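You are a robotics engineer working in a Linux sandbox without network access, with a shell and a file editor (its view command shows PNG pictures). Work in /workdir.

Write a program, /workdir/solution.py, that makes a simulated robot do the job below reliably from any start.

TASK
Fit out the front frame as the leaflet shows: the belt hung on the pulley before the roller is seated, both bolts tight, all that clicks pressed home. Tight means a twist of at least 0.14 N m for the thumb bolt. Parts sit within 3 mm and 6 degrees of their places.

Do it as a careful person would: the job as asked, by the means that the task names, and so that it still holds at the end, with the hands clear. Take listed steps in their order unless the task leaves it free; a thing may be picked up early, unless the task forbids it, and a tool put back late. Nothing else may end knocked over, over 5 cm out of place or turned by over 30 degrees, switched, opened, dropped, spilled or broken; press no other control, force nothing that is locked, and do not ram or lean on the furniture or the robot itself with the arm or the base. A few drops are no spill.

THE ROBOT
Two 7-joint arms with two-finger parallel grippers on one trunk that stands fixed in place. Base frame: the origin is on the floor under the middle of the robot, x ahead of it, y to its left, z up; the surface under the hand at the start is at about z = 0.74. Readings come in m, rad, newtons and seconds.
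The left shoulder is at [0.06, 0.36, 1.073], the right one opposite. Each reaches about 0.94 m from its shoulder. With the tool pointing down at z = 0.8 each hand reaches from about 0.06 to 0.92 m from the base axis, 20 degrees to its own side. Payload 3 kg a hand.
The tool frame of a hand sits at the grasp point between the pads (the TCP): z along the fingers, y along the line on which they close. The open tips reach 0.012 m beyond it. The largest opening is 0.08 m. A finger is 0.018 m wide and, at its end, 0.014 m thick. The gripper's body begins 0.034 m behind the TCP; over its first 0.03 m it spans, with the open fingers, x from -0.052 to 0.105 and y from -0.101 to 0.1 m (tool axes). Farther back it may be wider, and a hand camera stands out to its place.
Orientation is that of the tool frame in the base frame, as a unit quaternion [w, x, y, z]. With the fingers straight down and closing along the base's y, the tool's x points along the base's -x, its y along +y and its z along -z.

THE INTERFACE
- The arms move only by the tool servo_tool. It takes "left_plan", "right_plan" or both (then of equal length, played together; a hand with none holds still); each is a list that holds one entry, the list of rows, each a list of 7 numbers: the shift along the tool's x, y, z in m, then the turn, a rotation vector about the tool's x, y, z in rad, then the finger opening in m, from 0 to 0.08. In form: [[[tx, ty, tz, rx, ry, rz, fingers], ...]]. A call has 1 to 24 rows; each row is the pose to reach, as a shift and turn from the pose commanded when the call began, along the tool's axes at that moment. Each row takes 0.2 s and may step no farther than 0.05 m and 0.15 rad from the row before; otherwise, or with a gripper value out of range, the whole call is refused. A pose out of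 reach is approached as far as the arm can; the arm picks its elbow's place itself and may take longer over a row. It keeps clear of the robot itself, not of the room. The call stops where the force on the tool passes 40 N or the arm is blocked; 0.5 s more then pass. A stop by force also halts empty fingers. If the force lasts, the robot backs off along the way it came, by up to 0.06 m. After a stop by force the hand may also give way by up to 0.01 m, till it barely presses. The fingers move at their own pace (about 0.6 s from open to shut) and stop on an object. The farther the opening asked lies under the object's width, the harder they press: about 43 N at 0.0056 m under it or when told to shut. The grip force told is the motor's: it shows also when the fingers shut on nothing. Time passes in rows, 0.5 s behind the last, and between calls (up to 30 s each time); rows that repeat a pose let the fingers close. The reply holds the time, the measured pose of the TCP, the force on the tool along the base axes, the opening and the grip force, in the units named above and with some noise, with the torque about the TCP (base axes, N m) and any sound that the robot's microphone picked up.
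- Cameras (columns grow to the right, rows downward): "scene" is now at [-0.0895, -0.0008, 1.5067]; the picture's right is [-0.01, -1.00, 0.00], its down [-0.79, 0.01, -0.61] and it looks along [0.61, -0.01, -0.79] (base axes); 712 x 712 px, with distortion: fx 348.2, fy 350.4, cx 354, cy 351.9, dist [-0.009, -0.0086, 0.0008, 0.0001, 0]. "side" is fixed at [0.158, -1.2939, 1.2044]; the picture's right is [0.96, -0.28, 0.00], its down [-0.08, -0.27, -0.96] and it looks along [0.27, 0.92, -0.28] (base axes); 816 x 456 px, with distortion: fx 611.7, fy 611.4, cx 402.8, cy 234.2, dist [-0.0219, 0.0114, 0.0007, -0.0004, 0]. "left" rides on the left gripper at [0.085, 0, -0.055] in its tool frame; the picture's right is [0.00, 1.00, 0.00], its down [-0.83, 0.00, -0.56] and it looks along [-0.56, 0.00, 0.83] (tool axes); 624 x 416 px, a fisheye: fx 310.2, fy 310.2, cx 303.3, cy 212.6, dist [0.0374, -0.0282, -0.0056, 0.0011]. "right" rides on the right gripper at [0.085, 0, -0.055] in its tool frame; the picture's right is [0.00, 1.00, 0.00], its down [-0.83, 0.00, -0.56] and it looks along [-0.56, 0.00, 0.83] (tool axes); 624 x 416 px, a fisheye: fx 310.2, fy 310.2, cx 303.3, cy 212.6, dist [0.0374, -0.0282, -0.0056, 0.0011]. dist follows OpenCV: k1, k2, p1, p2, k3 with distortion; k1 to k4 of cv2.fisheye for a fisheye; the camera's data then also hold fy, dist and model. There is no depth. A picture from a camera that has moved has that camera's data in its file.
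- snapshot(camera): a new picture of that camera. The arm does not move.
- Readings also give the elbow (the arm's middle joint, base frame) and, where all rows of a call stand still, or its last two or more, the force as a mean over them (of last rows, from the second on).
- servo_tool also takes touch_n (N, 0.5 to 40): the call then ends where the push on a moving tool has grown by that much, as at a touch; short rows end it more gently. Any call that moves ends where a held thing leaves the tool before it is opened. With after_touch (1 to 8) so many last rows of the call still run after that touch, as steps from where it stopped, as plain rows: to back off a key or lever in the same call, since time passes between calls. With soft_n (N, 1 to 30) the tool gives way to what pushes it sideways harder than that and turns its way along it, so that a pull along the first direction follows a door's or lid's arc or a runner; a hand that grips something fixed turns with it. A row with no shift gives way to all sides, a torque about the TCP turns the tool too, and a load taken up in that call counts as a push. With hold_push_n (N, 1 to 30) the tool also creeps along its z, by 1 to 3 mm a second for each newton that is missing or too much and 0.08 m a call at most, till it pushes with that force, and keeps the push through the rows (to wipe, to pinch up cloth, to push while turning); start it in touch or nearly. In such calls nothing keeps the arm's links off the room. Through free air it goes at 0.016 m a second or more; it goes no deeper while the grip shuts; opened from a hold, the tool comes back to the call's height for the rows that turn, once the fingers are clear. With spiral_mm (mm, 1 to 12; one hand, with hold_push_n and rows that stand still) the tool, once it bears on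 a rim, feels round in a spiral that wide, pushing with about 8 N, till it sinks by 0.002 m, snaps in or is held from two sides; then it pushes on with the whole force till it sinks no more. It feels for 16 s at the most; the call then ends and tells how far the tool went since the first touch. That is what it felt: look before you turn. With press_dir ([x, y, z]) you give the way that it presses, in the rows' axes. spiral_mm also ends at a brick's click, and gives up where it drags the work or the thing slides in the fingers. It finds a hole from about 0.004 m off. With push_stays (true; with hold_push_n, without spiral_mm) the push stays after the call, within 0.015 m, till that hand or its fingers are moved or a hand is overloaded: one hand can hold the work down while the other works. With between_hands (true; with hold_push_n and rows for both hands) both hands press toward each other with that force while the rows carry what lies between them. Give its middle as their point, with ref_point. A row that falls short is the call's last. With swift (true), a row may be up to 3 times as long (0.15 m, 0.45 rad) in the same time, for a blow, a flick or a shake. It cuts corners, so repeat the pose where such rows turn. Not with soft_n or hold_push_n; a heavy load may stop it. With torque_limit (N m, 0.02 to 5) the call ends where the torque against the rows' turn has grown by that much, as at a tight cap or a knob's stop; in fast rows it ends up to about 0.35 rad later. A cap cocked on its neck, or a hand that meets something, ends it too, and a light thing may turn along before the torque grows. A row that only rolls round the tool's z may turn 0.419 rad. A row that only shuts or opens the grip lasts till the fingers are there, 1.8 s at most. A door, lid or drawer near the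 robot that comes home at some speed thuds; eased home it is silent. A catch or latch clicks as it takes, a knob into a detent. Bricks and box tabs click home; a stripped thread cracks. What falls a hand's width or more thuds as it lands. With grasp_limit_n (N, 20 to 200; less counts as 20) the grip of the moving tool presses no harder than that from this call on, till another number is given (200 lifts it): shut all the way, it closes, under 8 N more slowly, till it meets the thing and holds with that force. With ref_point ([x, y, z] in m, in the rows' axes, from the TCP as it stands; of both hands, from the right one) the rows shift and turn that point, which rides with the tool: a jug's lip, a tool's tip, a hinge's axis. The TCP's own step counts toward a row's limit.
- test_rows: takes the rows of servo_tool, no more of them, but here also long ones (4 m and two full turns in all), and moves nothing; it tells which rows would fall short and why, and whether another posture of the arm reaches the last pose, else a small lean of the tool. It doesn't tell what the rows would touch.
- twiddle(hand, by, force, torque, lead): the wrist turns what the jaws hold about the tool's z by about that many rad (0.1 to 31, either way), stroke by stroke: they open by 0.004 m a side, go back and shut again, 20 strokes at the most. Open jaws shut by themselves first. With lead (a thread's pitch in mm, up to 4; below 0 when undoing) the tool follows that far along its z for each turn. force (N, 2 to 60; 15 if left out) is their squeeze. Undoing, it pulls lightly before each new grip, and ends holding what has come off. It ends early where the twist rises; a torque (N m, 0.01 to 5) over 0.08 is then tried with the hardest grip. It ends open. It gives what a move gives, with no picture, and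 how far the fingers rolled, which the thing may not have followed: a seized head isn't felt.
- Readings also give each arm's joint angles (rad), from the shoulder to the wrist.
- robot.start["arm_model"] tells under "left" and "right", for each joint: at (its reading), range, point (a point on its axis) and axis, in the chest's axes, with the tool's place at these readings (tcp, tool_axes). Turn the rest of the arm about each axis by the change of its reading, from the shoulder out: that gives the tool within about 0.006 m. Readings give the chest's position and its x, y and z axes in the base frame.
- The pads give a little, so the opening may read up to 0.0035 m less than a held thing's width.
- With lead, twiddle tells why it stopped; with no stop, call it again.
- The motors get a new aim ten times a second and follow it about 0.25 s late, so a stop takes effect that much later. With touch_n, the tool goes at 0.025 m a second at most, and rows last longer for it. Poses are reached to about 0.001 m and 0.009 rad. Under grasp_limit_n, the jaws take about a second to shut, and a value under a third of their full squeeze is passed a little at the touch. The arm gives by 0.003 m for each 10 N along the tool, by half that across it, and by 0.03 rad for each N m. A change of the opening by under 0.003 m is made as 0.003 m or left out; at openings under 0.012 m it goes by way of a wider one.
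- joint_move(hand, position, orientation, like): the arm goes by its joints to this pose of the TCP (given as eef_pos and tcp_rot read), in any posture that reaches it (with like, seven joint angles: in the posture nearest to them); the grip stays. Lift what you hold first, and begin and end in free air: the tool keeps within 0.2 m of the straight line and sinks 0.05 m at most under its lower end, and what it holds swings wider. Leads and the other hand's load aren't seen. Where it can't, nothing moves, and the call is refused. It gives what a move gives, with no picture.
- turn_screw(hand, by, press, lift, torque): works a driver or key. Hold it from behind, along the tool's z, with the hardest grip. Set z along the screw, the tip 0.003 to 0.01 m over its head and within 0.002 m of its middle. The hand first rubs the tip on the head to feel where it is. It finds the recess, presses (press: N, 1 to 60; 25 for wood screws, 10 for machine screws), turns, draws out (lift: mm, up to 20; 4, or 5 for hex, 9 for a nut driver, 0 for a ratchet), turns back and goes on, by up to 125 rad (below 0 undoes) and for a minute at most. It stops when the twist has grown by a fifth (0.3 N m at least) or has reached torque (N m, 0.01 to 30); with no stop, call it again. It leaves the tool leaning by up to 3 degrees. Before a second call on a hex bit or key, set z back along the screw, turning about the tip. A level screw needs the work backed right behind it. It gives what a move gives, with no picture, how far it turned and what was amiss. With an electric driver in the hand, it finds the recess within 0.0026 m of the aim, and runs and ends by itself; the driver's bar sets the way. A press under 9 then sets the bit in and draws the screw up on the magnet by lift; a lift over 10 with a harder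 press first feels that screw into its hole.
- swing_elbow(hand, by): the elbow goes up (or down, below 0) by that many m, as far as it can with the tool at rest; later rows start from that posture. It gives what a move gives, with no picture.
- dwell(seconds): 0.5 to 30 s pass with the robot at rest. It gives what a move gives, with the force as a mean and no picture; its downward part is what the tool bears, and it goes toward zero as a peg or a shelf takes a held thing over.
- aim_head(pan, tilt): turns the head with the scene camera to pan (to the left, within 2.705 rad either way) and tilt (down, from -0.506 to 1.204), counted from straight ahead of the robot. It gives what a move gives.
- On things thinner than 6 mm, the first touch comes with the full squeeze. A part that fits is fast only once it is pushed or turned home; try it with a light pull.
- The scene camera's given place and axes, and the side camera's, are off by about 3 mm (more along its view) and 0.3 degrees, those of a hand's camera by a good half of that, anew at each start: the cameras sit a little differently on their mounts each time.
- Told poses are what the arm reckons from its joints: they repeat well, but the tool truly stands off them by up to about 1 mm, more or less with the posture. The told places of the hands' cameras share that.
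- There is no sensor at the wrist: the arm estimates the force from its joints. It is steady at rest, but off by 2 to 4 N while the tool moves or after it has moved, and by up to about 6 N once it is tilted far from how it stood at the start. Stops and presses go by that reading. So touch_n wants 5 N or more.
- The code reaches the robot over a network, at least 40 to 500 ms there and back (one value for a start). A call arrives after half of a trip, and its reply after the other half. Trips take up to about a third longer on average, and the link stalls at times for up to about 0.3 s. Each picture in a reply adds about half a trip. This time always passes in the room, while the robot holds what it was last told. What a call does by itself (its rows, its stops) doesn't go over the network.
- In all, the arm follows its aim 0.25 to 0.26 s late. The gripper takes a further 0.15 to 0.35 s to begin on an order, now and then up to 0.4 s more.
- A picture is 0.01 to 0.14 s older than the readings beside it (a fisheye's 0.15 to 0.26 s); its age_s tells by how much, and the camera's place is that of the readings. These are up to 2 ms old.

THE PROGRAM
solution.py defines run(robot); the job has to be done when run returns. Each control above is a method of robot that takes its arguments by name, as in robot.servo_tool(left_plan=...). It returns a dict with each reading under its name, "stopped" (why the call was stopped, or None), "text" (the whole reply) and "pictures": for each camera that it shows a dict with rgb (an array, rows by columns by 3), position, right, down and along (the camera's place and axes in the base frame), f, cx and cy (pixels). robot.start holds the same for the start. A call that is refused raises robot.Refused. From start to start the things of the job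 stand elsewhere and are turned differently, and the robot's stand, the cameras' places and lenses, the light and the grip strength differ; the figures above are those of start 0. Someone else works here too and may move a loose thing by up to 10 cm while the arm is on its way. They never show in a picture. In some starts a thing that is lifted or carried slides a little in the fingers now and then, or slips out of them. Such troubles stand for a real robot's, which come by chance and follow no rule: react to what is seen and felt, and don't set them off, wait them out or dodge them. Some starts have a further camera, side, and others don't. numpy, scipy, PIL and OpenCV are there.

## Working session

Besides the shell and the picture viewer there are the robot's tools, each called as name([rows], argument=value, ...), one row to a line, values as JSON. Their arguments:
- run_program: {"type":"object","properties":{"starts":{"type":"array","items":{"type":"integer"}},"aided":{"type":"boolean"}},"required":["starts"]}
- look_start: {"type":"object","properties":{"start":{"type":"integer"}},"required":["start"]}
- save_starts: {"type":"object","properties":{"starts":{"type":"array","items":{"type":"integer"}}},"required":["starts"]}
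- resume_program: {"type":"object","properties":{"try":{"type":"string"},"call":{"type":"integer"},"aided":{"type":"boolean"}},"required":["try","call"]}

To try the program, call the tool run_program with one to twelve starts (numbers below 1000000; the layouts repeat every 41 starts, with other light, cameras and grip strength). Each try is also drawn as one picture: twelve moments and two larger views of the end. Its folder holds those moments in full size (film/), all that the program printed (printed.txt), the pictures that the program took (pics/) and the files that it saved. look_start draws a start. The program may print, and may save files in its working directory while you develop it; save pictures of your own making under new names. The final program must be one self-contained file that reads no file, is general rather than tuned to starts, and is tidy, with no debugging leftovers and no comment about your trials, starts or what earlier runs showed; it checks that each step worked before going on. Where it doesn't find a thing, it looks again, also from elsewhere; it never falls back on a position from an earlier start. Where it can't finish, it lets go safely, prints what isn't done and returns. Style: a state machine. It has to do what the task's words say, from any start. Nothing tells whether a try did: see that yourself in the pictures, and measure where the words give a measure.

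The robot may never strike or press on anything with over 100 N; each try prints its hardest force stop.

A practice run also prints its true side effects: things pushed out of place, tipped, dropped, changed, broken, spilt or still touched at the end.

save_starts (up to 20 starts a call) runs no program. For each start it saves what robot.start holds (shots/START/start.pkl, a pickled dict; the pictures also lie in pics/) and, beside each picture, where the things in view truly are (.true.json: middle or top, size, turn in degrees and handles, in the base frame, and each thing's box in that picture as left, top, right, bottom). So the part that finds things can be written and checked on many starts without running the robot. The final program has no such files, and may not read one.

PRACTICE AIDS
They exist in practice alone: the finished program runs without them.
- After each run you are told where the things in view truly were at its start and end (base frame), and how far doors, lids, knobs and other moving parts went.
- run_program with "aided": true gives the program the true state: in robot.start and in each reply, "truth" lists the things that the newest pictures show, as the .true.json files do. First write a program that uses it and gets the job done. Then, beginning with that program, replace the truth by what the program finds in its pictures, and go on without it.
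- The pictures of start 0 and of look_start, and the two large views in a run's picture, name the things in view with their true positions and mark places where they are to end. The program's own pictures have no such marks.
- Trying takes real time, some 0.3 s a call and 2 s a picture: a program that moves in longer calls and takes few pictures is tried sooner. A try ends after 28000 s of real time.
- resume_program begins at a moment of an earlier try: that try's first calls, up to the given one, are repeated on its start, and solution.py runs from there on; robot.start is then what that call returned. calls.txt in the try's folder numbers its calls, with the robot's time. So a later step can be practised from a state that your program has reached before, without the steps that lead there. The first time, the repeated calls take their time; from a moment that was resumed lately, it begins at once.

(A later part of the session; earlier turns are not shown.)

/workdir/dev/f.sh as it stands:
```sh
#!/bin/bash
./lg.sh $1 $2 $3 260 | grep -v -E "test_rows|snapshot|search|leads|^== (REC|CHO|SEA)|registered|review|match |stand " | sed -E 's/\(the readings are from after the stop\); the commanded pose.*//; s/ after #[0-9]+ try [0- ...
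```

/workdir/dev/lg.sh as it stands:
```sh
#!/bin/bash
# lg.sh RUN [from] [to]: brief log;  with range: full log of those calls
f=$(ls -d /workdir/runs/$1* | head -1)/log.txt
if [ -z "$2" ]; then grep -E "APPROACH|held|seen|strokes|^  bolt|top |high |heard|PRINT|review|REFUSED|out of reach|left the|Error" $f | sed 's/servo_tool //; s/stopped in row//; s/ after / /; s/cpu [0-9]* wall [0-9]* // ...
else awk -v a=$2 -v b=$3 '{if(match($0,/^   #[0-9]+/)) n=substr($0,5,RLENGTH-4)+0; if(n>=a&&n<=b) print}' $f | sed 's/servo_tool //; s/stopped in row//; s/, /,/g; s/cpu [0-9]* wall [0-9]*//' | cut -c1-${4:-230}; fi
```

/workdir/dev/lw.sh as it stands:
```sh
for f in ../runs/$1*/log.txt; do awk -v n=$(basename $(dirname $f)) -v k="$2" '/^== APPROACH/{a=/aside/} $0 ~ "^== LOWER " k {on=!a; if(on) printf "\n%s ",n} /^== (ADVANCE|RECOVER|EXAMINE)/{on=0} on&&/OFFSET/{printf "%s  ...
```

```bash
cd /workdir/dev; ./lw.sh 044 cord; ./f.sh 044_start48 20 50 200
```

```text
044_start46 OFFSET [ 0. -0. 0.] h-0.68 h-0.48 OFFSET [1.2 0.3 0. ] h11.22 h-0.68 OFFSET [ 0.6 -0. 0. ] h-0.68 OFFSET [-1.1 -0.6 0. ] h11.32 h-0.58 t0.81 t0.61 
044_start48 OFFSET [-0. -0. 0.] h12.57 h12.47 S[0.0012,0.0069,0] 
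044_start48 
044_start48 OFFSET [0. 0. 0.] h12.59 h12.59 S[0.004,0.0121,-0.0001] 
044_start48 
044_start48 OFFSET [-0. -0. 0.] h11.91 h11.91 S[0.0024,-0.0001,0.0001] 
044_start48 
044_start48 OFFSET [-0. -0. 0.] h11.89 h11.99 S[-0.0011,0.0009,-0.0002] the force on the too h11.68 
044_start48 
044_start48 OFFSET [ 0. -0. 0.] h12.17 h12.27 S[-0.0106,0.0009,-0.0001] 
044_start54 OFFSET [-0. 0. 0.] h11.03 h-0.47 OFFSET [-1.1 -0.8 0. ] h11.63 h-0.17 OFFSET [-0.6 0.4 0. ] h11.63 h-0.47 OFFSET [-1.5 0.1 0. ] h11.43 h-0.57 t0.39 t0.19 
044_start65 OFFSET [0. 0. 0.] h10.16 h-1.44 OFFSET [0.5 1. 0. ] h10.06 h-1.24 OFFSET [1. 0.4 0. ] h10.26 h-1.14 OFFSET [-0.6 -0.7 0. ] h-1.34 t-0.06 t-0.36 

#21 right r24 p=[159.9,7.5,193.6] F=[0,1,0] w=80 g=0 
#22 right r6 p=[116.5,113.2,163.9] F=[2,0,0] w=80 g=0 
#25 right r16 p=[-30.1,-284.3,163.8] F=[1,1,-1] w=80 g=0 
== APPROACH cord grommet  | right cost 10.57 piece [-166.1,213.4,-0,0,-0,78.9] hold [16,0,18,0,35,0] open 41.51 way 4 aside
#28 right r19 p=[-163.2,243.4,108.4] F=[2,0,2] w=80 g=0 
TRUE cord grommet [-166,213,11] yaw -11 tilt 0
seen [-0.5,-0.3,0.1,0,0,0] 1.66 1
== GRASP cord grommet 
#30 right r24 tn8 p=[-163.1,231.9,25.4] F=[1,0,1] w=41.8 g=0 
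#31 right r6 tn8 p=[-163.3,228.5,18] F=[1,0,1] w=41.8 g=0 
#32 right r6 p=[-163.2,228.5,18] F=[1,0,1] w=25.7 g=41 
== CARRY cord grommet 
#33 right r12 p=[-162.8,243.1,63.7] F=[2,0,0] w=25.7 g=42 
#34 right r24 p=[168,-26.1,236.1] F=[0,-1,-1] w=25.7 g=42 
#35 right r24 p=[274.6,-363.7,196.6] F=[0,0,0] w=25.7 g=42 
#36 right r9 p=[274.7,-363.3,42.7] F=[0,0,-1] w=25.7 g=42 
TRUE cord grommet [292,-366,36] yaw 79 tilt 0
held 0.57 [-0,-0,-0.4] 0.82 [0.8,-1,-0.3] 0.82 [0.8,-1,-0.3]
== LOWER cord grommet 
#38 right r4 p=[274.4,-363.5,35.7] F=[0,0,0] w=25.7 g=42 
#39 right r15 tn8 p=[275.3,-363.6,18] F=[-1,0,6] w=25.7 g=42 
== RELEASE cord grommet 
#40 right r6 p=[275.2,-363.6,18.1] F=[1,0,-1] w=38.7 g=0 
#41 right r9 p=[274.7,-363.6,68.1] F=[0,1,-1] w=38.7 g=0 
== EXAMINE cord grommet 
#43 right r8 p=[278.3,-362.3,82.6] F=[0,-1,0] w=80 g=0 
TRUE cord grommet [293,-366,11] yaw 79 tilt 0
#46 right r24 p=[276.7,-368.8,81.6] F=[1,0,0] w=80 g=0 
#47 right r3 p=[276.7,-369,81.7] F=[0,0,0] w=80 g=0 
TRUE cord grommet [293,-366,11] yaw 79 tilt 0
#50 right r15 p=[294.2,-378.8,81.6] F=[0,-1,0] w=80 g=0 
```

View /workdir/runs/044_start48/film.png

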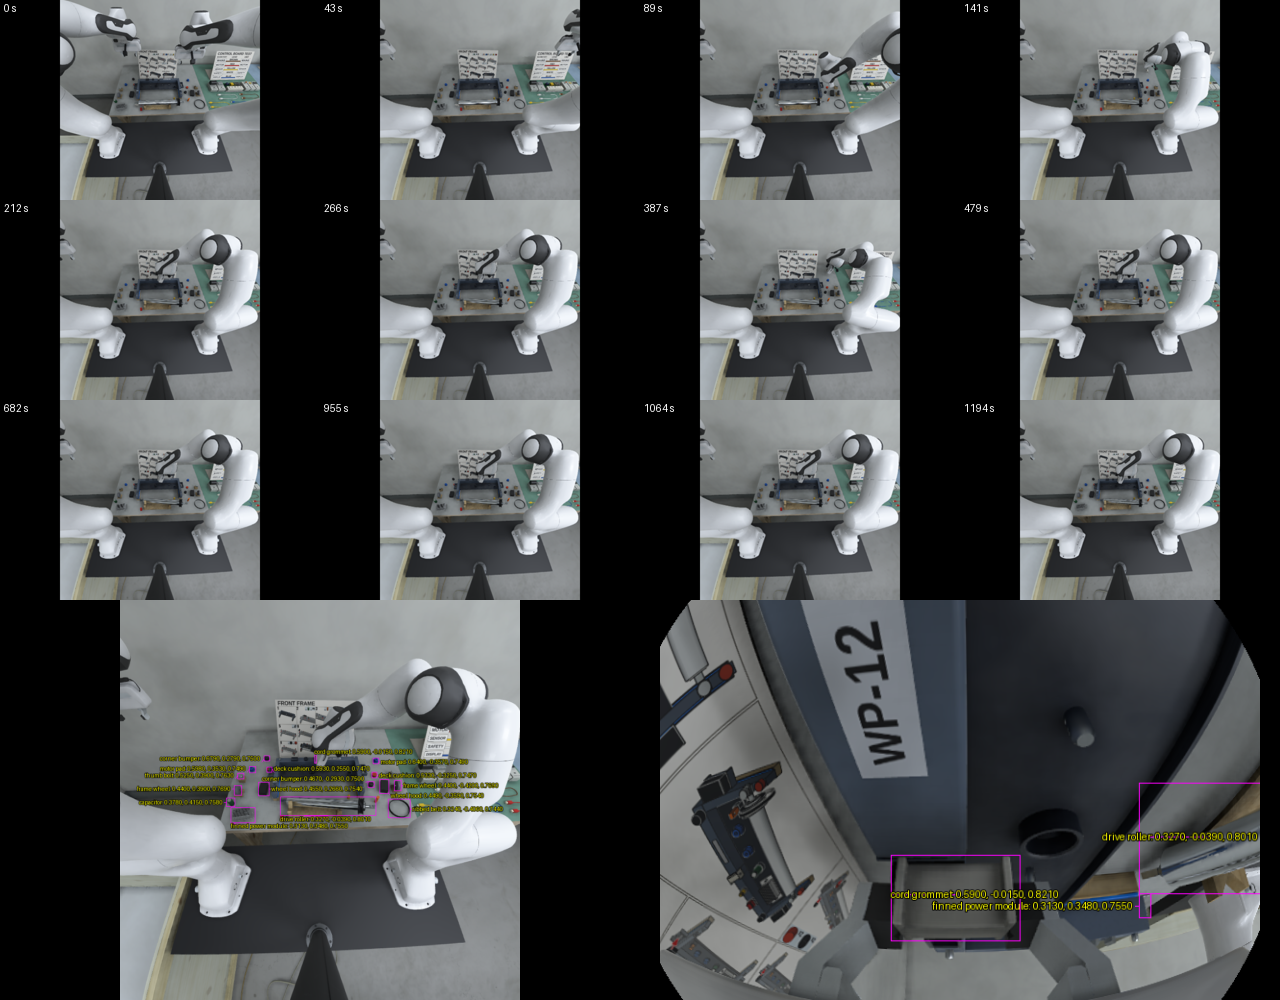

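```bash
cd /workdir/dev; ./f.sh 044_start48 50 72 200; grep -n -i -A8 "^GROMMET" src/20_models.py; grep -n -i -B1 -A14 "^FRAME" src/20_models.py
```

```text
#50 right r15 p=[294.2,-378.8,81.6] F=[0,-1,0] w=80 g=0 
TRUE cord grommet [293,-366,11] yaw 79 tilt 0
examined cord grommet [292.3,-366.7,0.2,-0,-0.1,168.8] centre [ 292. -367.   11.] tilt 0.05 1.79 1
== APPROACH cord grommet  | right cost 3.78 piece [292.3,-366.7,0.2,-0,-0.1,168.8] hold [-0,-1,18.4,15.7,-15.7,89] open 48.50 way 2 
#53 right r8 p=[292.1,-368.1,88.7] F=[0,0,0] w=80 g=0 
TRUE cord grommet [293,-366,11] yaw 79 tilt 0
seen [0.5,0.4,0.2,-0,0,0.6] 1.65 1
== GRASP cord grommet 
#55 right r20 tn8 p=[291.3,-368.3,19] F=[0,0,2] w=48 g=0 
#56 right r6 p=[291.3,-368.3,19.2] F=[0,0,2] w=35 g=42 
== CARRY cord grommet 
#57 right r6 p=[291.2,-368.1,44.5] F=[0,0,-2] w=35 g=42 
#58 right r24 p=[192.5,-114.4,290.3] F=[1,0,-1] w=35 g=41 
#59 right r19 p=[99.1,-1.5,100.6] F=[1,0,-1] w=35 g=42 
TRUE cord grommet [100,1,93] yaw 90 tilt 0
held 1.97 [-1.4,0.2,0.4] 2.03 [-2.4,0.9,0.4] 2.13 [-4.3,4.3,11.8]
== LOWER cord grommet 
OFFSET [-0. -0.  0.]
#61 right r4 p=[99.5,-2.9,94.9] F=[0,-1,-1] w=35 g=41 
#62 right r15 tn8 p=[99.5,-2.9,89.1] F=[0,0,0] w=35 g=41  7: TOUCH
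high 12.57
#63 right r10 p=[99.3,-2.9,89] F=[-2,0,5] w=35 g=42 
#64 right r10 p=[99.4,-3.2,88.9] F=[-2,0,6] w=35 g=42 
#65 right r10 p=[99.5,-3.2,88.9] F=[-3,1,7] w=35 g=42 
#66 right r10 p=[99.3,-2.1,88.9] F=[-1,0,7] w=35 g=42 
#67 right r10 p=[98.2,-3.1,89] F=[-2,-2,6] w=35 g=41 
#68 right r10 p=[100.3,-3.4,88.9] F=[-1,-1,6] w=35 g=41 
#69 right r10 p=[99.3,-2.1,89] F=[-2,-1,6] w=35 g=42 
#70 right r10 p=[98.7,-3.8,88.9] F=[-2,-1,6] w=35 g=41 
#71 right r10 p=[100,-2.9,88.8] F=[-1,0,6] w=35 g=42 
#72 right r10 p=[98.3,-1.9,89.2] F=[-3,2,6] w=35 g=42 

133:GROMMET = Kind("cord grommet", Shape(
134-    block(31, 17.2, (0, 21.7)), *[block(2.5, 27, (0, 21.7), (s * 16.75, 0)) for s in SIDES],
135-    *[spot(7, s * 18, 10) for s in SIDES]), CREAM, 2, [Grip(0, 18, (13.5, 22)), Grip(90, 36.5, (4, 22))], rim=12)
136-BREAKER = Kind("breaker", Shape(post(15.1, (0, 20)), post(9.5, (20, 24))),
137-               YELLOW, 0, [Grip(None, 16, (9, 20))], rim=7, clicks=True)
138-SWITCH = Kind("switch", Shape(block(17.5, 27.7, (0, 17)), block(14, 22, (17, 20))),
139-              CRIMSON, 2, [Grip(0, 28, (9, 17)), Grip(90, 18, (9, 17))], rim=7, clicks=True)
140-WHEEL = Kind("wheel", Shape(drum(49.6, span(0, 12.4), 25, blunt=True), drum(44.6, span(0, 17.6), 25, blunt=True),
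141-                            drum(7.6, span(0, 29.5), 25, painted=False)),
29-
30:FRAME = Shape(
31-    TRAY, Solid((-3, -0.4), (-200, 200), (34.3, 38)), Solid((85, 114.5), (-9.4, 9.4), (30, 58.5)),
32-    *[Solid((85, 114.5), (s * 9.4, s * 220), (30, 70)) for s in SIDES], block(14.3, 75.3, (70, 70), (99.9, -90.2)),
33-    post(3.8, (34.3, 46.5), (42, 83.5)), post(3.8, (34.3, 46.5), (42, 177.5)),
34-    post(5.8, (34.3, 46.5), (48, -40)), post(5.8, (34.3, 46.5), (48, -110)),
35-    post(32, (34.3, 45), (42, 30), bore=27), post(22.3, (70, 77), (99.7, 59.7), bore=18),
36-    block(19, 23.5, (34.3, 51), (15.7, -166.2)), block(13.9, 17.5, (51, 51), (15.7, -166.2)),
37-    block(25.5, 36, (70, 77), (100, 120), sharp=False), *frame_side(LEFT), *frame_side(RIGHT))
38-
39-STANDS = Shape(
40-    Solid((-217, -157), (-105, 148), (0, 6)), *[block(52, 20, (6, 52), (-187, y)) for y in (-91, 134)],
41-    *[block(8, 20, (52, 62), (x, y)) for x in (-209, -165) for y in (-91, 134)],
42-    *[block(47, 43, (0, 4), (-60, s * 405)) for s in SIDES],
43-    *[block(8, 32, (4, 9), (x, s * 405)) for s in SIDES for x in (-78, -42)],
44-    *[block(32, 32, (0, 19.3), (25, s * 405)) for s in SIDES], *[post(7, (19.3, 19.3), (25, s * 405)) for s in SIDES])
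```

```bash
cd /workdir/dev; grep -E "APPROACH cord|TRUE cord|held" ../runs/044_start48/log.txt | cut -c1-200 | tail -32; for s in 46 54 65; do echo $s; grep -E "APPROACH cord" ../runs/044_start$s/log.txt | cut -c1-200; done; ls ../runs/044_start48/film ../runs/044_start48/pics | head -70 | tr '\n' ' '
```

```text
      TRUE cord grommet [291.0, -364.0, 11.0] yaw 70.00 tilt 0 [0.74, 0.762]
== APPROACH cord grommet after #129 try 4 cpu 58 wall 420 | right cost 3.62 piece [291.0, -364.1, 0.3, -0.0, -0.0, 160.0] hold [-0.0, -1.0, 18.4, 15.7, -15.7, 89.0] open 48.50 way 2 
      TRUE cord grommet [291.0, -364.0, 11.0] yaw 70.00 tilt 0 [0.74, 0.762]
      TRUE cord grommet [101.0, 0.0, 93.0] yaw 90.00 tilt 0 [0.822, 0.845]
held 1.97 [-1.1, 0.2, 0.6] 1.99 [-2.1, 1.0, 0.5] 1.99 [-2.1, 1.0, 0.5]
      TRUE cord grommet [290.0, -364.0, 35.0] yaw 50.00 tilt 0 [0.764, 0.786]
held 1.86 [-0.7, 0.3, -0.1] 1.82 [-2.0, 1.1, -0.1] 2.04 [-3.5, 4.1, 11.4]
      TRUE cord grommet [291.0, -364.0, 11.0] yaw 50.00 tilt 0 [0.74, 0.762]
      TRUE cord grommet [291.0, -364.0, 11.0] yaw 50.00 tilt 0 [0.74, 0.762]
      TRUE cord grommet [291.0, -364.0, 11.0] yaw 50.00 tilt 0 [0.74, 0.762]
== APPROACH cord grommet after #206 try 6 cpu 71 wall 650 | right cost 3.73 piece [290.5, -364.0, 0.4, 0.0, -0.0, 140.0] hold [-0.0, -1.0, 18.4, 15.7, -15.7, 89.0] open 48.50 way 2 
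      TRUE cord grommet [291.0, -364.0, 11.0] yaw 50.00 tilt 0 [0.74, 0.762]
      TRUE cord grommet [101.0, 0.0, 93.0] yaw 90.00 tilt 0 [0.822, 0.844]
held 1.89 [-1.1, 0.0, 0.2] 1.91 [-1.3, 0.1, 0.2] 2.02 [-4.4, 4.3, 11.6]
      TRUE cord grommet [290.0, -364.0, 35.0] yaw 70.00 tilt 0 [0.764, 0.786]
held 1.74 [-0.9, 0.2, -0.2] 1.78 [-2.1, 1.0, -0.1] 2.07 [-3.9, 4.1, 11.5]
      TRUE cord grommet [291.0, -364.0, 11.0] yaw 70.00 tilt 0 [0.74, 0.762]
      TRUE cord grommet [291.0, -364.0, 11.0] yaw 70.00 tilt 0 [0.74, 0.762]
      TRUE cord grommet [291.0, -364.0, 11.0] yaw 70.00 tilt 0 [0.74, 0.762]
== APPROACH cord grommet after #283 try 8 cpu 84 wall 894 | right cost 3.62 piece [290.2, -364.5, 0.3, 0.0, -0.0, 159.7] hold [-0.0, -1.0, 18.4, 15.7, -15.7, 89.0] open 48.50 way 2 
      TRUE cord grommet [291.0, -364.0, 11.0] yaw 70.00 tilt 0 [0.74, 0.762]
      TRUE cord grommet [101.0, 0.0, 94.0] yaw 90.00 tilt 0 [0.823, 0.845]
held 1.65 [-1.9, -0.2, -0.3] 1.67 [-2.2, -0.1, -0.4] 1.67 [-2.2, -0.1, -0.4]
      TRUE cord grommet [292.0, -364.0, 35.0] yaw 70.00 tilt 0 [0.764, 0.786]
held 1.76 [-0.5, 0.0, -0.3] 1.76 [-2.2, 1.0, -0.4] 1.90 [-3.8, 4.1, 11.4]
      TRUE cord grommet [291.0, -363.0, 11.0] yaw 70.00 tilt 0 [0.74, 0.762]
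      TRUE cord grommet [291.0, -363.0, 11.0] yaw 70.00 tilt 0 [0.74, 0.762]
      TRUE cord grommet [291.0, -363.0, 11.0] yaw 70.00 tilt 0 [0.74, 0.762]
== APPROACH cord grommet after #361 try 10 cpu 95 wall 1139 | right cost 3.62 piece [290.9, -363.8, 0.3, -0.0, -0.0, 159.6] hold [-0.0, -1.0, 18.4, 15.7, -15.7, 89.0] open 48.50 way 2 
      TRUE cord grommet [291.0, -363.0, 11.0] yaw 70.00 tilt 0 [0.74, 0.762]
      TRUE cord grommet [101.0, 1.0, 93.0] yaw 90.00 tilt 0 [0.822, 0.844]
held 1.85 [-1.5, -0.1, 0.3] 1.83 [-1.8, 0.1, 0.2] 1.93 [-3.5, 3.3, 11.4]
46
== APPROACH cord grommet after #25 try 1 cpu 37 wall 97 | right cost 8.66 piece [-144.9, 230.0, -0.1, 0.0, -0.0, 55.6] hold [13.2, 0.0, 17.9, 0.0, 25.0, 0.0] open 49.05 way 2 aside
== APPROACH cord grommet after #61 try 3 cpu 68 wall 197 | left cost 4.00 piece [-93.3, 300.3, -0.1, -0.0, 0.0, 56.0] hold [0.5, 0.0, 26.9, 0.0, 10.0, 0.0] open 30.00 way 2 
54
== APPROACH cord grommet after #24 try 1 cpu 22 wall 72 | right cost 16.13 piece [-202.3, 201.7, 0.1, -0.0, -0.0, 80.4] hold [0.0, 6.5, 18.9, -23.5, 23.5, 87.8] open 48.50 way 4 
== APPROACH cord grommet after #58 try 3 cpu 52 wall 171 | left cost 8.86 piece [-146.9, 234.9, 0.2, -0.0, -0.0, 80.0] hold [1.9, 0.0, 28.5, 0.0, 40.0, 0.0] open 30.00 way 2 
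65
== APPROACH cord grommet after #27 try 1 cpu 20 wall 78 | right cost 1.46 piece [-141.4, 277.8, 0.1, 0.0, -0.0, 92.9] hold [0.5, 0.0, 26.9, 0.0, 10.0, 0.0] open 30.00 way 2 
../runs/044_start48/film: 00_0s.png 01_43s.png 02_89s.png 03_141s.png 04_212s.png 05_266s.png 06_387s.png 07_479s.png 08_682s.png 09_955s.png 10_1064s.png 11_1194s.png  ../runs/044_start48/pics: 000_left.json 000_left.png 000_right.json 000_right.png 000_scene.json 000_scene.png 000_side.json 000_side.png 004_scene.json 004_scene.png 008_right.json 008_right.png 013_left.json 013_left.png 018_right.json 018_right.png 023_left.json 023_left.png 030_right.json 030_right.png 034_right.json 034_right.png 038_right.json 038_right.png 050_right.json 050_right.png 058_right.json 058_right.png 063_right.json 063_right.png 066_right.json 066_right.png 070_right.json 070_right.png 078_right.json 078_right.png 142_right.json 142_right.png 150_right.json 150_right.png 154_right.json 154_right.png 158_right.json 158_right.png 161_right.json 161_right.png 168_right.json 168_right.png 228_right.json 228_right.png 235_right.json 235_right.png 240_right.json 240_right.png 243_right.json 
```

```bash
cd /workdir/dev; for f in ../runs/0[234]*/log.txt; do awk -v n=$(basename $(dirname $f)) '/^== APPROACH cord/{a=/aside/; match($0,/hold \[[^]]*\]/); h=substr($0,RSTART+5,RLENGTH-5)} /^== LOWER cord/{on=!a; if(on) printf "\n%s %s ",n,h} /^== (ADVANCE|RECOVER|EXAMINE)/{on=0} on&&/  (high|top)/{printf "%s%.1f ",substr($1,1,1),$2}' $f; done | sed -E 's/\.0\b//g; s/, /,/g; s/ +/ /g; s/start//' | cut -c1-110; echo; grep -n -A32 "^def locate_held" src/35_find.py; grep -n -B2 -A22 "^class Grip" src/20_models.py
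```

```text
020_18 [2.2,0,28.2,0,48,0] h-1.2 h-1.2 t-0.2 t-0.4 
020_5 [-0,-0,16,0,-0,90] h10.1 
020_5 [-0,-0,16,0,-0,90] h-1.3 
020_5 [-0,-0,16,0,-0,90] h10.4 h10 h9.9 t9.5 t8.9 
020_5 [-0,-0.5,17.4,7.9,-7.9,89.8] h10.6 
020_5 [-0,-0.5,17.4,7.9,-7.9,89.8] h-0.6 
020_5 [-0,-0,16,0,-0,90] h9.6 
020_5 [-0,-0,16,0,-0,90] h-2.3 
020_5 [-0,-0,16,0,-0,90] h9.5 h8.4 h-2.7 t-1.9 t-1.9 
021_14 [1,0,27.9,0,20,0] h11.6 h-0.5 t-0.4 t-0.5 
021_7 [-0,0,25.5,0,-0,0] h10.9 h-1.3 t0.6 t0.5 
021_8 [-0,0,25.5,0,-0,0] h11.5 h-0.4 t-0.5 t-0.6 
021_9 [0.5,0,26.9,0,10,0] h11.8 h-0.1 t-1.1 t-1.4 
029_15 [-0,0,25.5,0,-0,0] h-1 t-0.8 t-0.9 
029_17 [0.5,0,26.9,0,10,0] h13.5 h1 t-0.8 t-0.9 
029_19 [-0,0,25.5,0,-0,0] h10.9 h-0.6 t0.6 t0.5 
029_20 [1.5,0,28.4,0,30,0] h-0.5 t-0.7 t-0.9 
029_27 [-0,-6.4,26.5,22,-22,88] h11.8 h11.8 h11.8 
029_27 [-0,-6.4,26.5,22,-22,88] 
029_27 [-1,0,27.9,0,-20,0] h11.7 h-0.2 t-0.1 t-0.5 
029_32 [-1.4,0,28.3,0,-28,0] h11.9 h-0.3 t0.4 t0.2 
031_21 [0.5,0,26.9,0,10,0] h0.5 t-2.5 t-2.5 
031_21 [-0,0,25.5,0,-0,0] h11 h-0.5 t-1 t-1.2 
032_22 [-0,0,25.5,0,-0,0] h10.7 h-1.3 t-1.1 t-1.2 
032_23 [1,0,27.9,0,20,0] h12.3 h0 t-0.2 t-0.3 
032_24 [0.5,0,26.9,0,10,0] 
032_24 [0.5,0,26.9,0,10,0] h10.7 h9 h10.3 
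032_24 [0.5,0,26.9,0,10,0] 
032_24 [0.5,0,26.9,0,10,0] h11.2 h-1.7 t-1.3 t-1.5 
032_25 [1,0,27.9,0,20,0] h11.4 h-0.5 t0.3 t0.2 
032_26 [-0.5,0,26.9,0,-10,0] h12.1 h0.1 t-0.6 t-0.7 
032_28 [0.5,0,26.9,0,10,0] h11.6 h-1 t-0.5 t-0.4 
035_29 [-0,0,25.5,0,-0,0] h11 h-1.4 t-0.2 t-0.2 
035_30 [-0,0,25.5,0,-0,0] h11.5 h-0.6 t0.4 t0.2 
035_31 [7.2,0,28.2,0,48,0] h-1.5 h-1.6 t0.1 t-0 
035_33 [-6.4,0,28.3,0,-28,0] h12.2 h-0.1 t1.1 t0.9 
035_34 [-0,0,25.5,0,-0,0] h11.1 h-0.9 t0.6 t0.5 
035_35 [1,0,27.9,0,20,0] h11.7 h-0.5 t-0.7 t-0.8 
035_36 [-0.5,0,26.9,0,-10,0] h12 h-0.1 t-0.2 t-0.4 
035_37 [6.5,0,28.4,0,30,0] h-0.9 h-0.9 t-0.9 t-1 
037_38 [0.5,0,26.9,0,10,0] h13.5 h1.2 t-0.5 t-0.6 
037_39 [1.9,0,28.5,0,40,0] h-0.9 t0.5 t0.4 
037_43 [0.5,0,26.9,0,10,0] h10.6 h6.6 h-1.5 t-0.7 t-0.8 
037_44 [0.5,0,26.9,0,10,0] h11.1 h0.1 t-0.4 t-0.6 
037_47 [-0,0,25.5,0,-0,0] h10.8 h-1.1 t0.1 t0.2 
037_48 [-0,0,25.5,0,-0,0] h10.6 h-1.8 t-1 t-1.2 
037_52 [-0,0,25.5,0,-0,0] h11.2 h-1 t0.4 t0.5 
037_53 [1.9,0,28.5,0,40,0] h0.6 h0.2 t-1 t-1.2 
037_74 [-6.4,0,28.3,0,-28,0] h12 h1 t0.7 t0.4 
038_41 [-1.4,0,28.3,0,-28,0] h11.8 h-0.2 t-0.4 t-0.5 
038_45 [-0,0,25.5,0,-0,0] h10.6 h-1.5 t0.2 t0.1 
038_46 [-0,0,25.5,0,-0,0] h11 h11.2 
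038_46 [-0,0,25.5,0,-0,0] 
038_46 [-0,0,25.5,0,-0,0] h11 h-1.6 t-0.7 t-0.9 
038_49 [-1,0,27.9,0,-20,0] h12.2 h0.5 t-0.3 t-0.5 
038_50 [0.5,0,26.9,0,10,0] h10.9 h0.5 t-0.9 t-1.1 
038_51 [1.5,0,28.4,0,30,0] h0.3 h0.1 t-0.2 t-0.4 
038_54 [-0,0,25.5,0,-0,0] h11.6 h-0.3 t-0.7 t-0.9 
038_55 [1,0,27.9,0,20,0] h11.3 h-0.1 t-0.5 t-0.6 
038_57 [-0,0,25.5,0,-0,0] h-0.3 h-0.3 t0.3 t0.1 
038_59 [-1.4,0,28.3,0,-28,0] h11.8 h-0.1 t0.8 t0.8 
042_56 [-0,-1,18.4,15.7,-15.7,89] h11.5 h-0.3 t-0.2 t-0.5 
042_65 [0.5,0,26.9,0,10,0] h11.4 h-0.4 t0.1 t-0.1 
042_67 [-0,0,25.5,0,-0,0] h11.2 h6.6 h-0.8 t0.2 t0.1 
042_68 [-0,-6.4,26.5,22,-22,88] h11.5 h-0.6 t-1 t-1 
043_47 [-0,0,25.5,0,-0,0] h-0.7 t0.2 t0.1 
043_48 [-0,-1,18.4,15.7,-15.7,89] h12.6 h12.3 h12.3 
043_48 [-0,-1,18.4,15.7,-15.7,89] 
043_48 [-0,-1,18.4,15.7,-15.7,89] h12.6 h12.4 
043_48 [-0,-1,18.4,15.7,-15.7,89] 
043_48 [-0,-1,18.4,15.7,-15.7,89] h12 h12.2 h12.4 
043_48 [-0,-1,18.4,15.7,-15.7,89] 
043_48 [-0,-1,18.4,15.7,-15.7,89] h11.8 h12.1 
043_48 [-0,-1,18.4,15.7,-15.7,89] 
043_48 [-0,-1,18.4,15.7,-15.7,89] h12.1 h12 
043_48 [-0,-1,18.4,15.7,-15.7,89] 
043_48 [-0,-1,18.4,15.7,-15.7,89] h12.1 h11.9 h11.6 
043_48 [-0,-1,18.4,15.7,-15.7,89] 
043_48 [-0,-1,18.4,15.7,-15.7,89] h11.9 h10.8 h-0.4 t-0.4 t-0.6 
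043_50 [0.5,0,26.9,0,10,0] h-0.2 h-0.2 t-0.6 t-0.7 
043_54 [0,6.5,18.9,-23.5,23.5,87.8] h11.1 h11 
043_54 [0,6.5,18.9,-23.5,23.5,87.8] 
043_54 [-0,0,25.5,0,-0,0] h-0.6 t-0.4 t-0.2 
043_57 [-0,0,25.5,0,-0,0] h-0.6 h-0.7 t0.3 t0.1 
043_59 [1,0,27.9,0,20,0] h-1.3 t0.4 t0.2 
044_46 [0.5,0,26.9,0,10,0] h-0.7 h-0.5 h11.2 h-0.7 h-0.7 h11.3 h-0.6 t0.8 t0.6 
044_48 [-0,-1,18.4,15.7,-15.7,89] h12.6 h12.5 
044_48 [-0,-1,18.4,15.7,-15.7,89] 
044_48 [-0,-1,18.4,15.7,-15.7,89] h12.6 h12.6 
044_48 [-0,-1,18.4,15.7,-15.7,89] 
044_48 [-0,-1,18.4,15.7,-15.7,89] h11.9 h11.9 
044_48 [-0,-1,18.4,15.7,-15.7,89] 
044_48 [-0,-1,18.4,15.7,-15.7,89] h11.9 h12 h11.7 
044_48 [-0,-1,18.4,15.7,-15.7,89] 
044_48 [-0,-1,18.4,15.7,-15.7,89] h12.2 h12.3 
044_54 [1.9,0,28.5,0,40,0] h11 h-0.5 h11.6 h-0.2 h11.6 h-0.5 h11.4 h-0.6 t0.4 t0.2 
044_65 [0.5,0,26.9,0,10,0] h10.2 h-1.4 h10.1 h-1.2 h10.3 h-1.1 h-1.3 t-0.1 t-0.4 

291:def locate_held(kind, expected, tool, view, others):
292-    """Match a part between the fingers. That it has slid or tipped there is believed only on clear evidence.
293-    The belt, which is pinched at the edge of its wall, may also cant toward the hand."""
294-    def sights_at(T):
295-        return sights_of(Body(kind.shape, T), [view], others, kind.colour)
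296-
297-    def refined(start):
298-        place = start
299-        for _ in range(2):
300-            place, _ = fit(sights_at(place), place, start, spread_of((0.7, 0.5, 0.25), (0.3, 0.7, 0.5)), pads)
301-        return judged(sights_at(place), place)
302-
303-    def canted(angle):
304-        return refined(turned(expected, angle * unit(np.cross((expected - pads)[:3, 3], expected[:3, 2])), pads[:3, 3]))
305-
306-    def slid(angle):
307-        start = turned(expected, angle * tool[:3, 1], pads[:3, 3])
308-        return refined(best_shift(sights_at(start), start, shifts @ tool[:3, :3].T)[0])
309-
310-    pads, shifts = tool @ pose(3 * MM * Z), grid(ticks(6, 1), ticks(0.7, 0.7), ticks(6, 1)) * MM
311-    shifts = shifts[np.linalg.norm(shifts, axis=1) < 6.2 * MM]
312-    cants = np.arange(0, 6, 1.25) * DEG if kind is BELT else [0]
313-    groups = map(canted, cants), [slid(0)], map(slid, ticks(25, 5) * DEG)
314-    matches = [max(group, key=attrgetter("score")) for group in groups]
315-    note("held", *[x for m in matches for x in (m.score, np.array(p6(inverse(pads) @ m.pose @ inverse(expected) @ pads))[[0, 2, 4]].tolist())])  #DBG
316-    locate_held.dbg = matches  #DBG
317-    return matches[np.argmax([match.score - doubt for match, doubt in zip(matches, (0, 0.3, 0.5))])]
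74-
75-@dataclass(frozen=True)
76:class Grip:
77-    """Faces to take a part by: the turn of the closing line off the part's y (None: any), their distance
78-    apart, the band of heights that the pads may cover, and where along its y the part balances."""
79-    turn: float
80-    width: float
81-    band: tuple
82-    balance: float = 0
83-
84-
85-@dataclass(eq=False)
86-class Kind:
87-    """A sort of part, in its own axes: upright as it is fitted, the origin under its middle."""
88-    name: str
89-    shape: Shape
90-    paint: Paint
91-    ways_round: int         # how many turns about z look and fit alike; 0 for any
92-    grips: list
93-    rim: float              # how far above its seat it first meets the frame
94-    ledge: float = 13       # the least height at which it can still catch, if that is lower
95-    soft: bool = False
96-    clicks: bool = False
97-    let_go: float = 0       # how far above its seat the fingers have to leave it
98-    stands: tuple = ()      # the holders on the bench that are made for it
```

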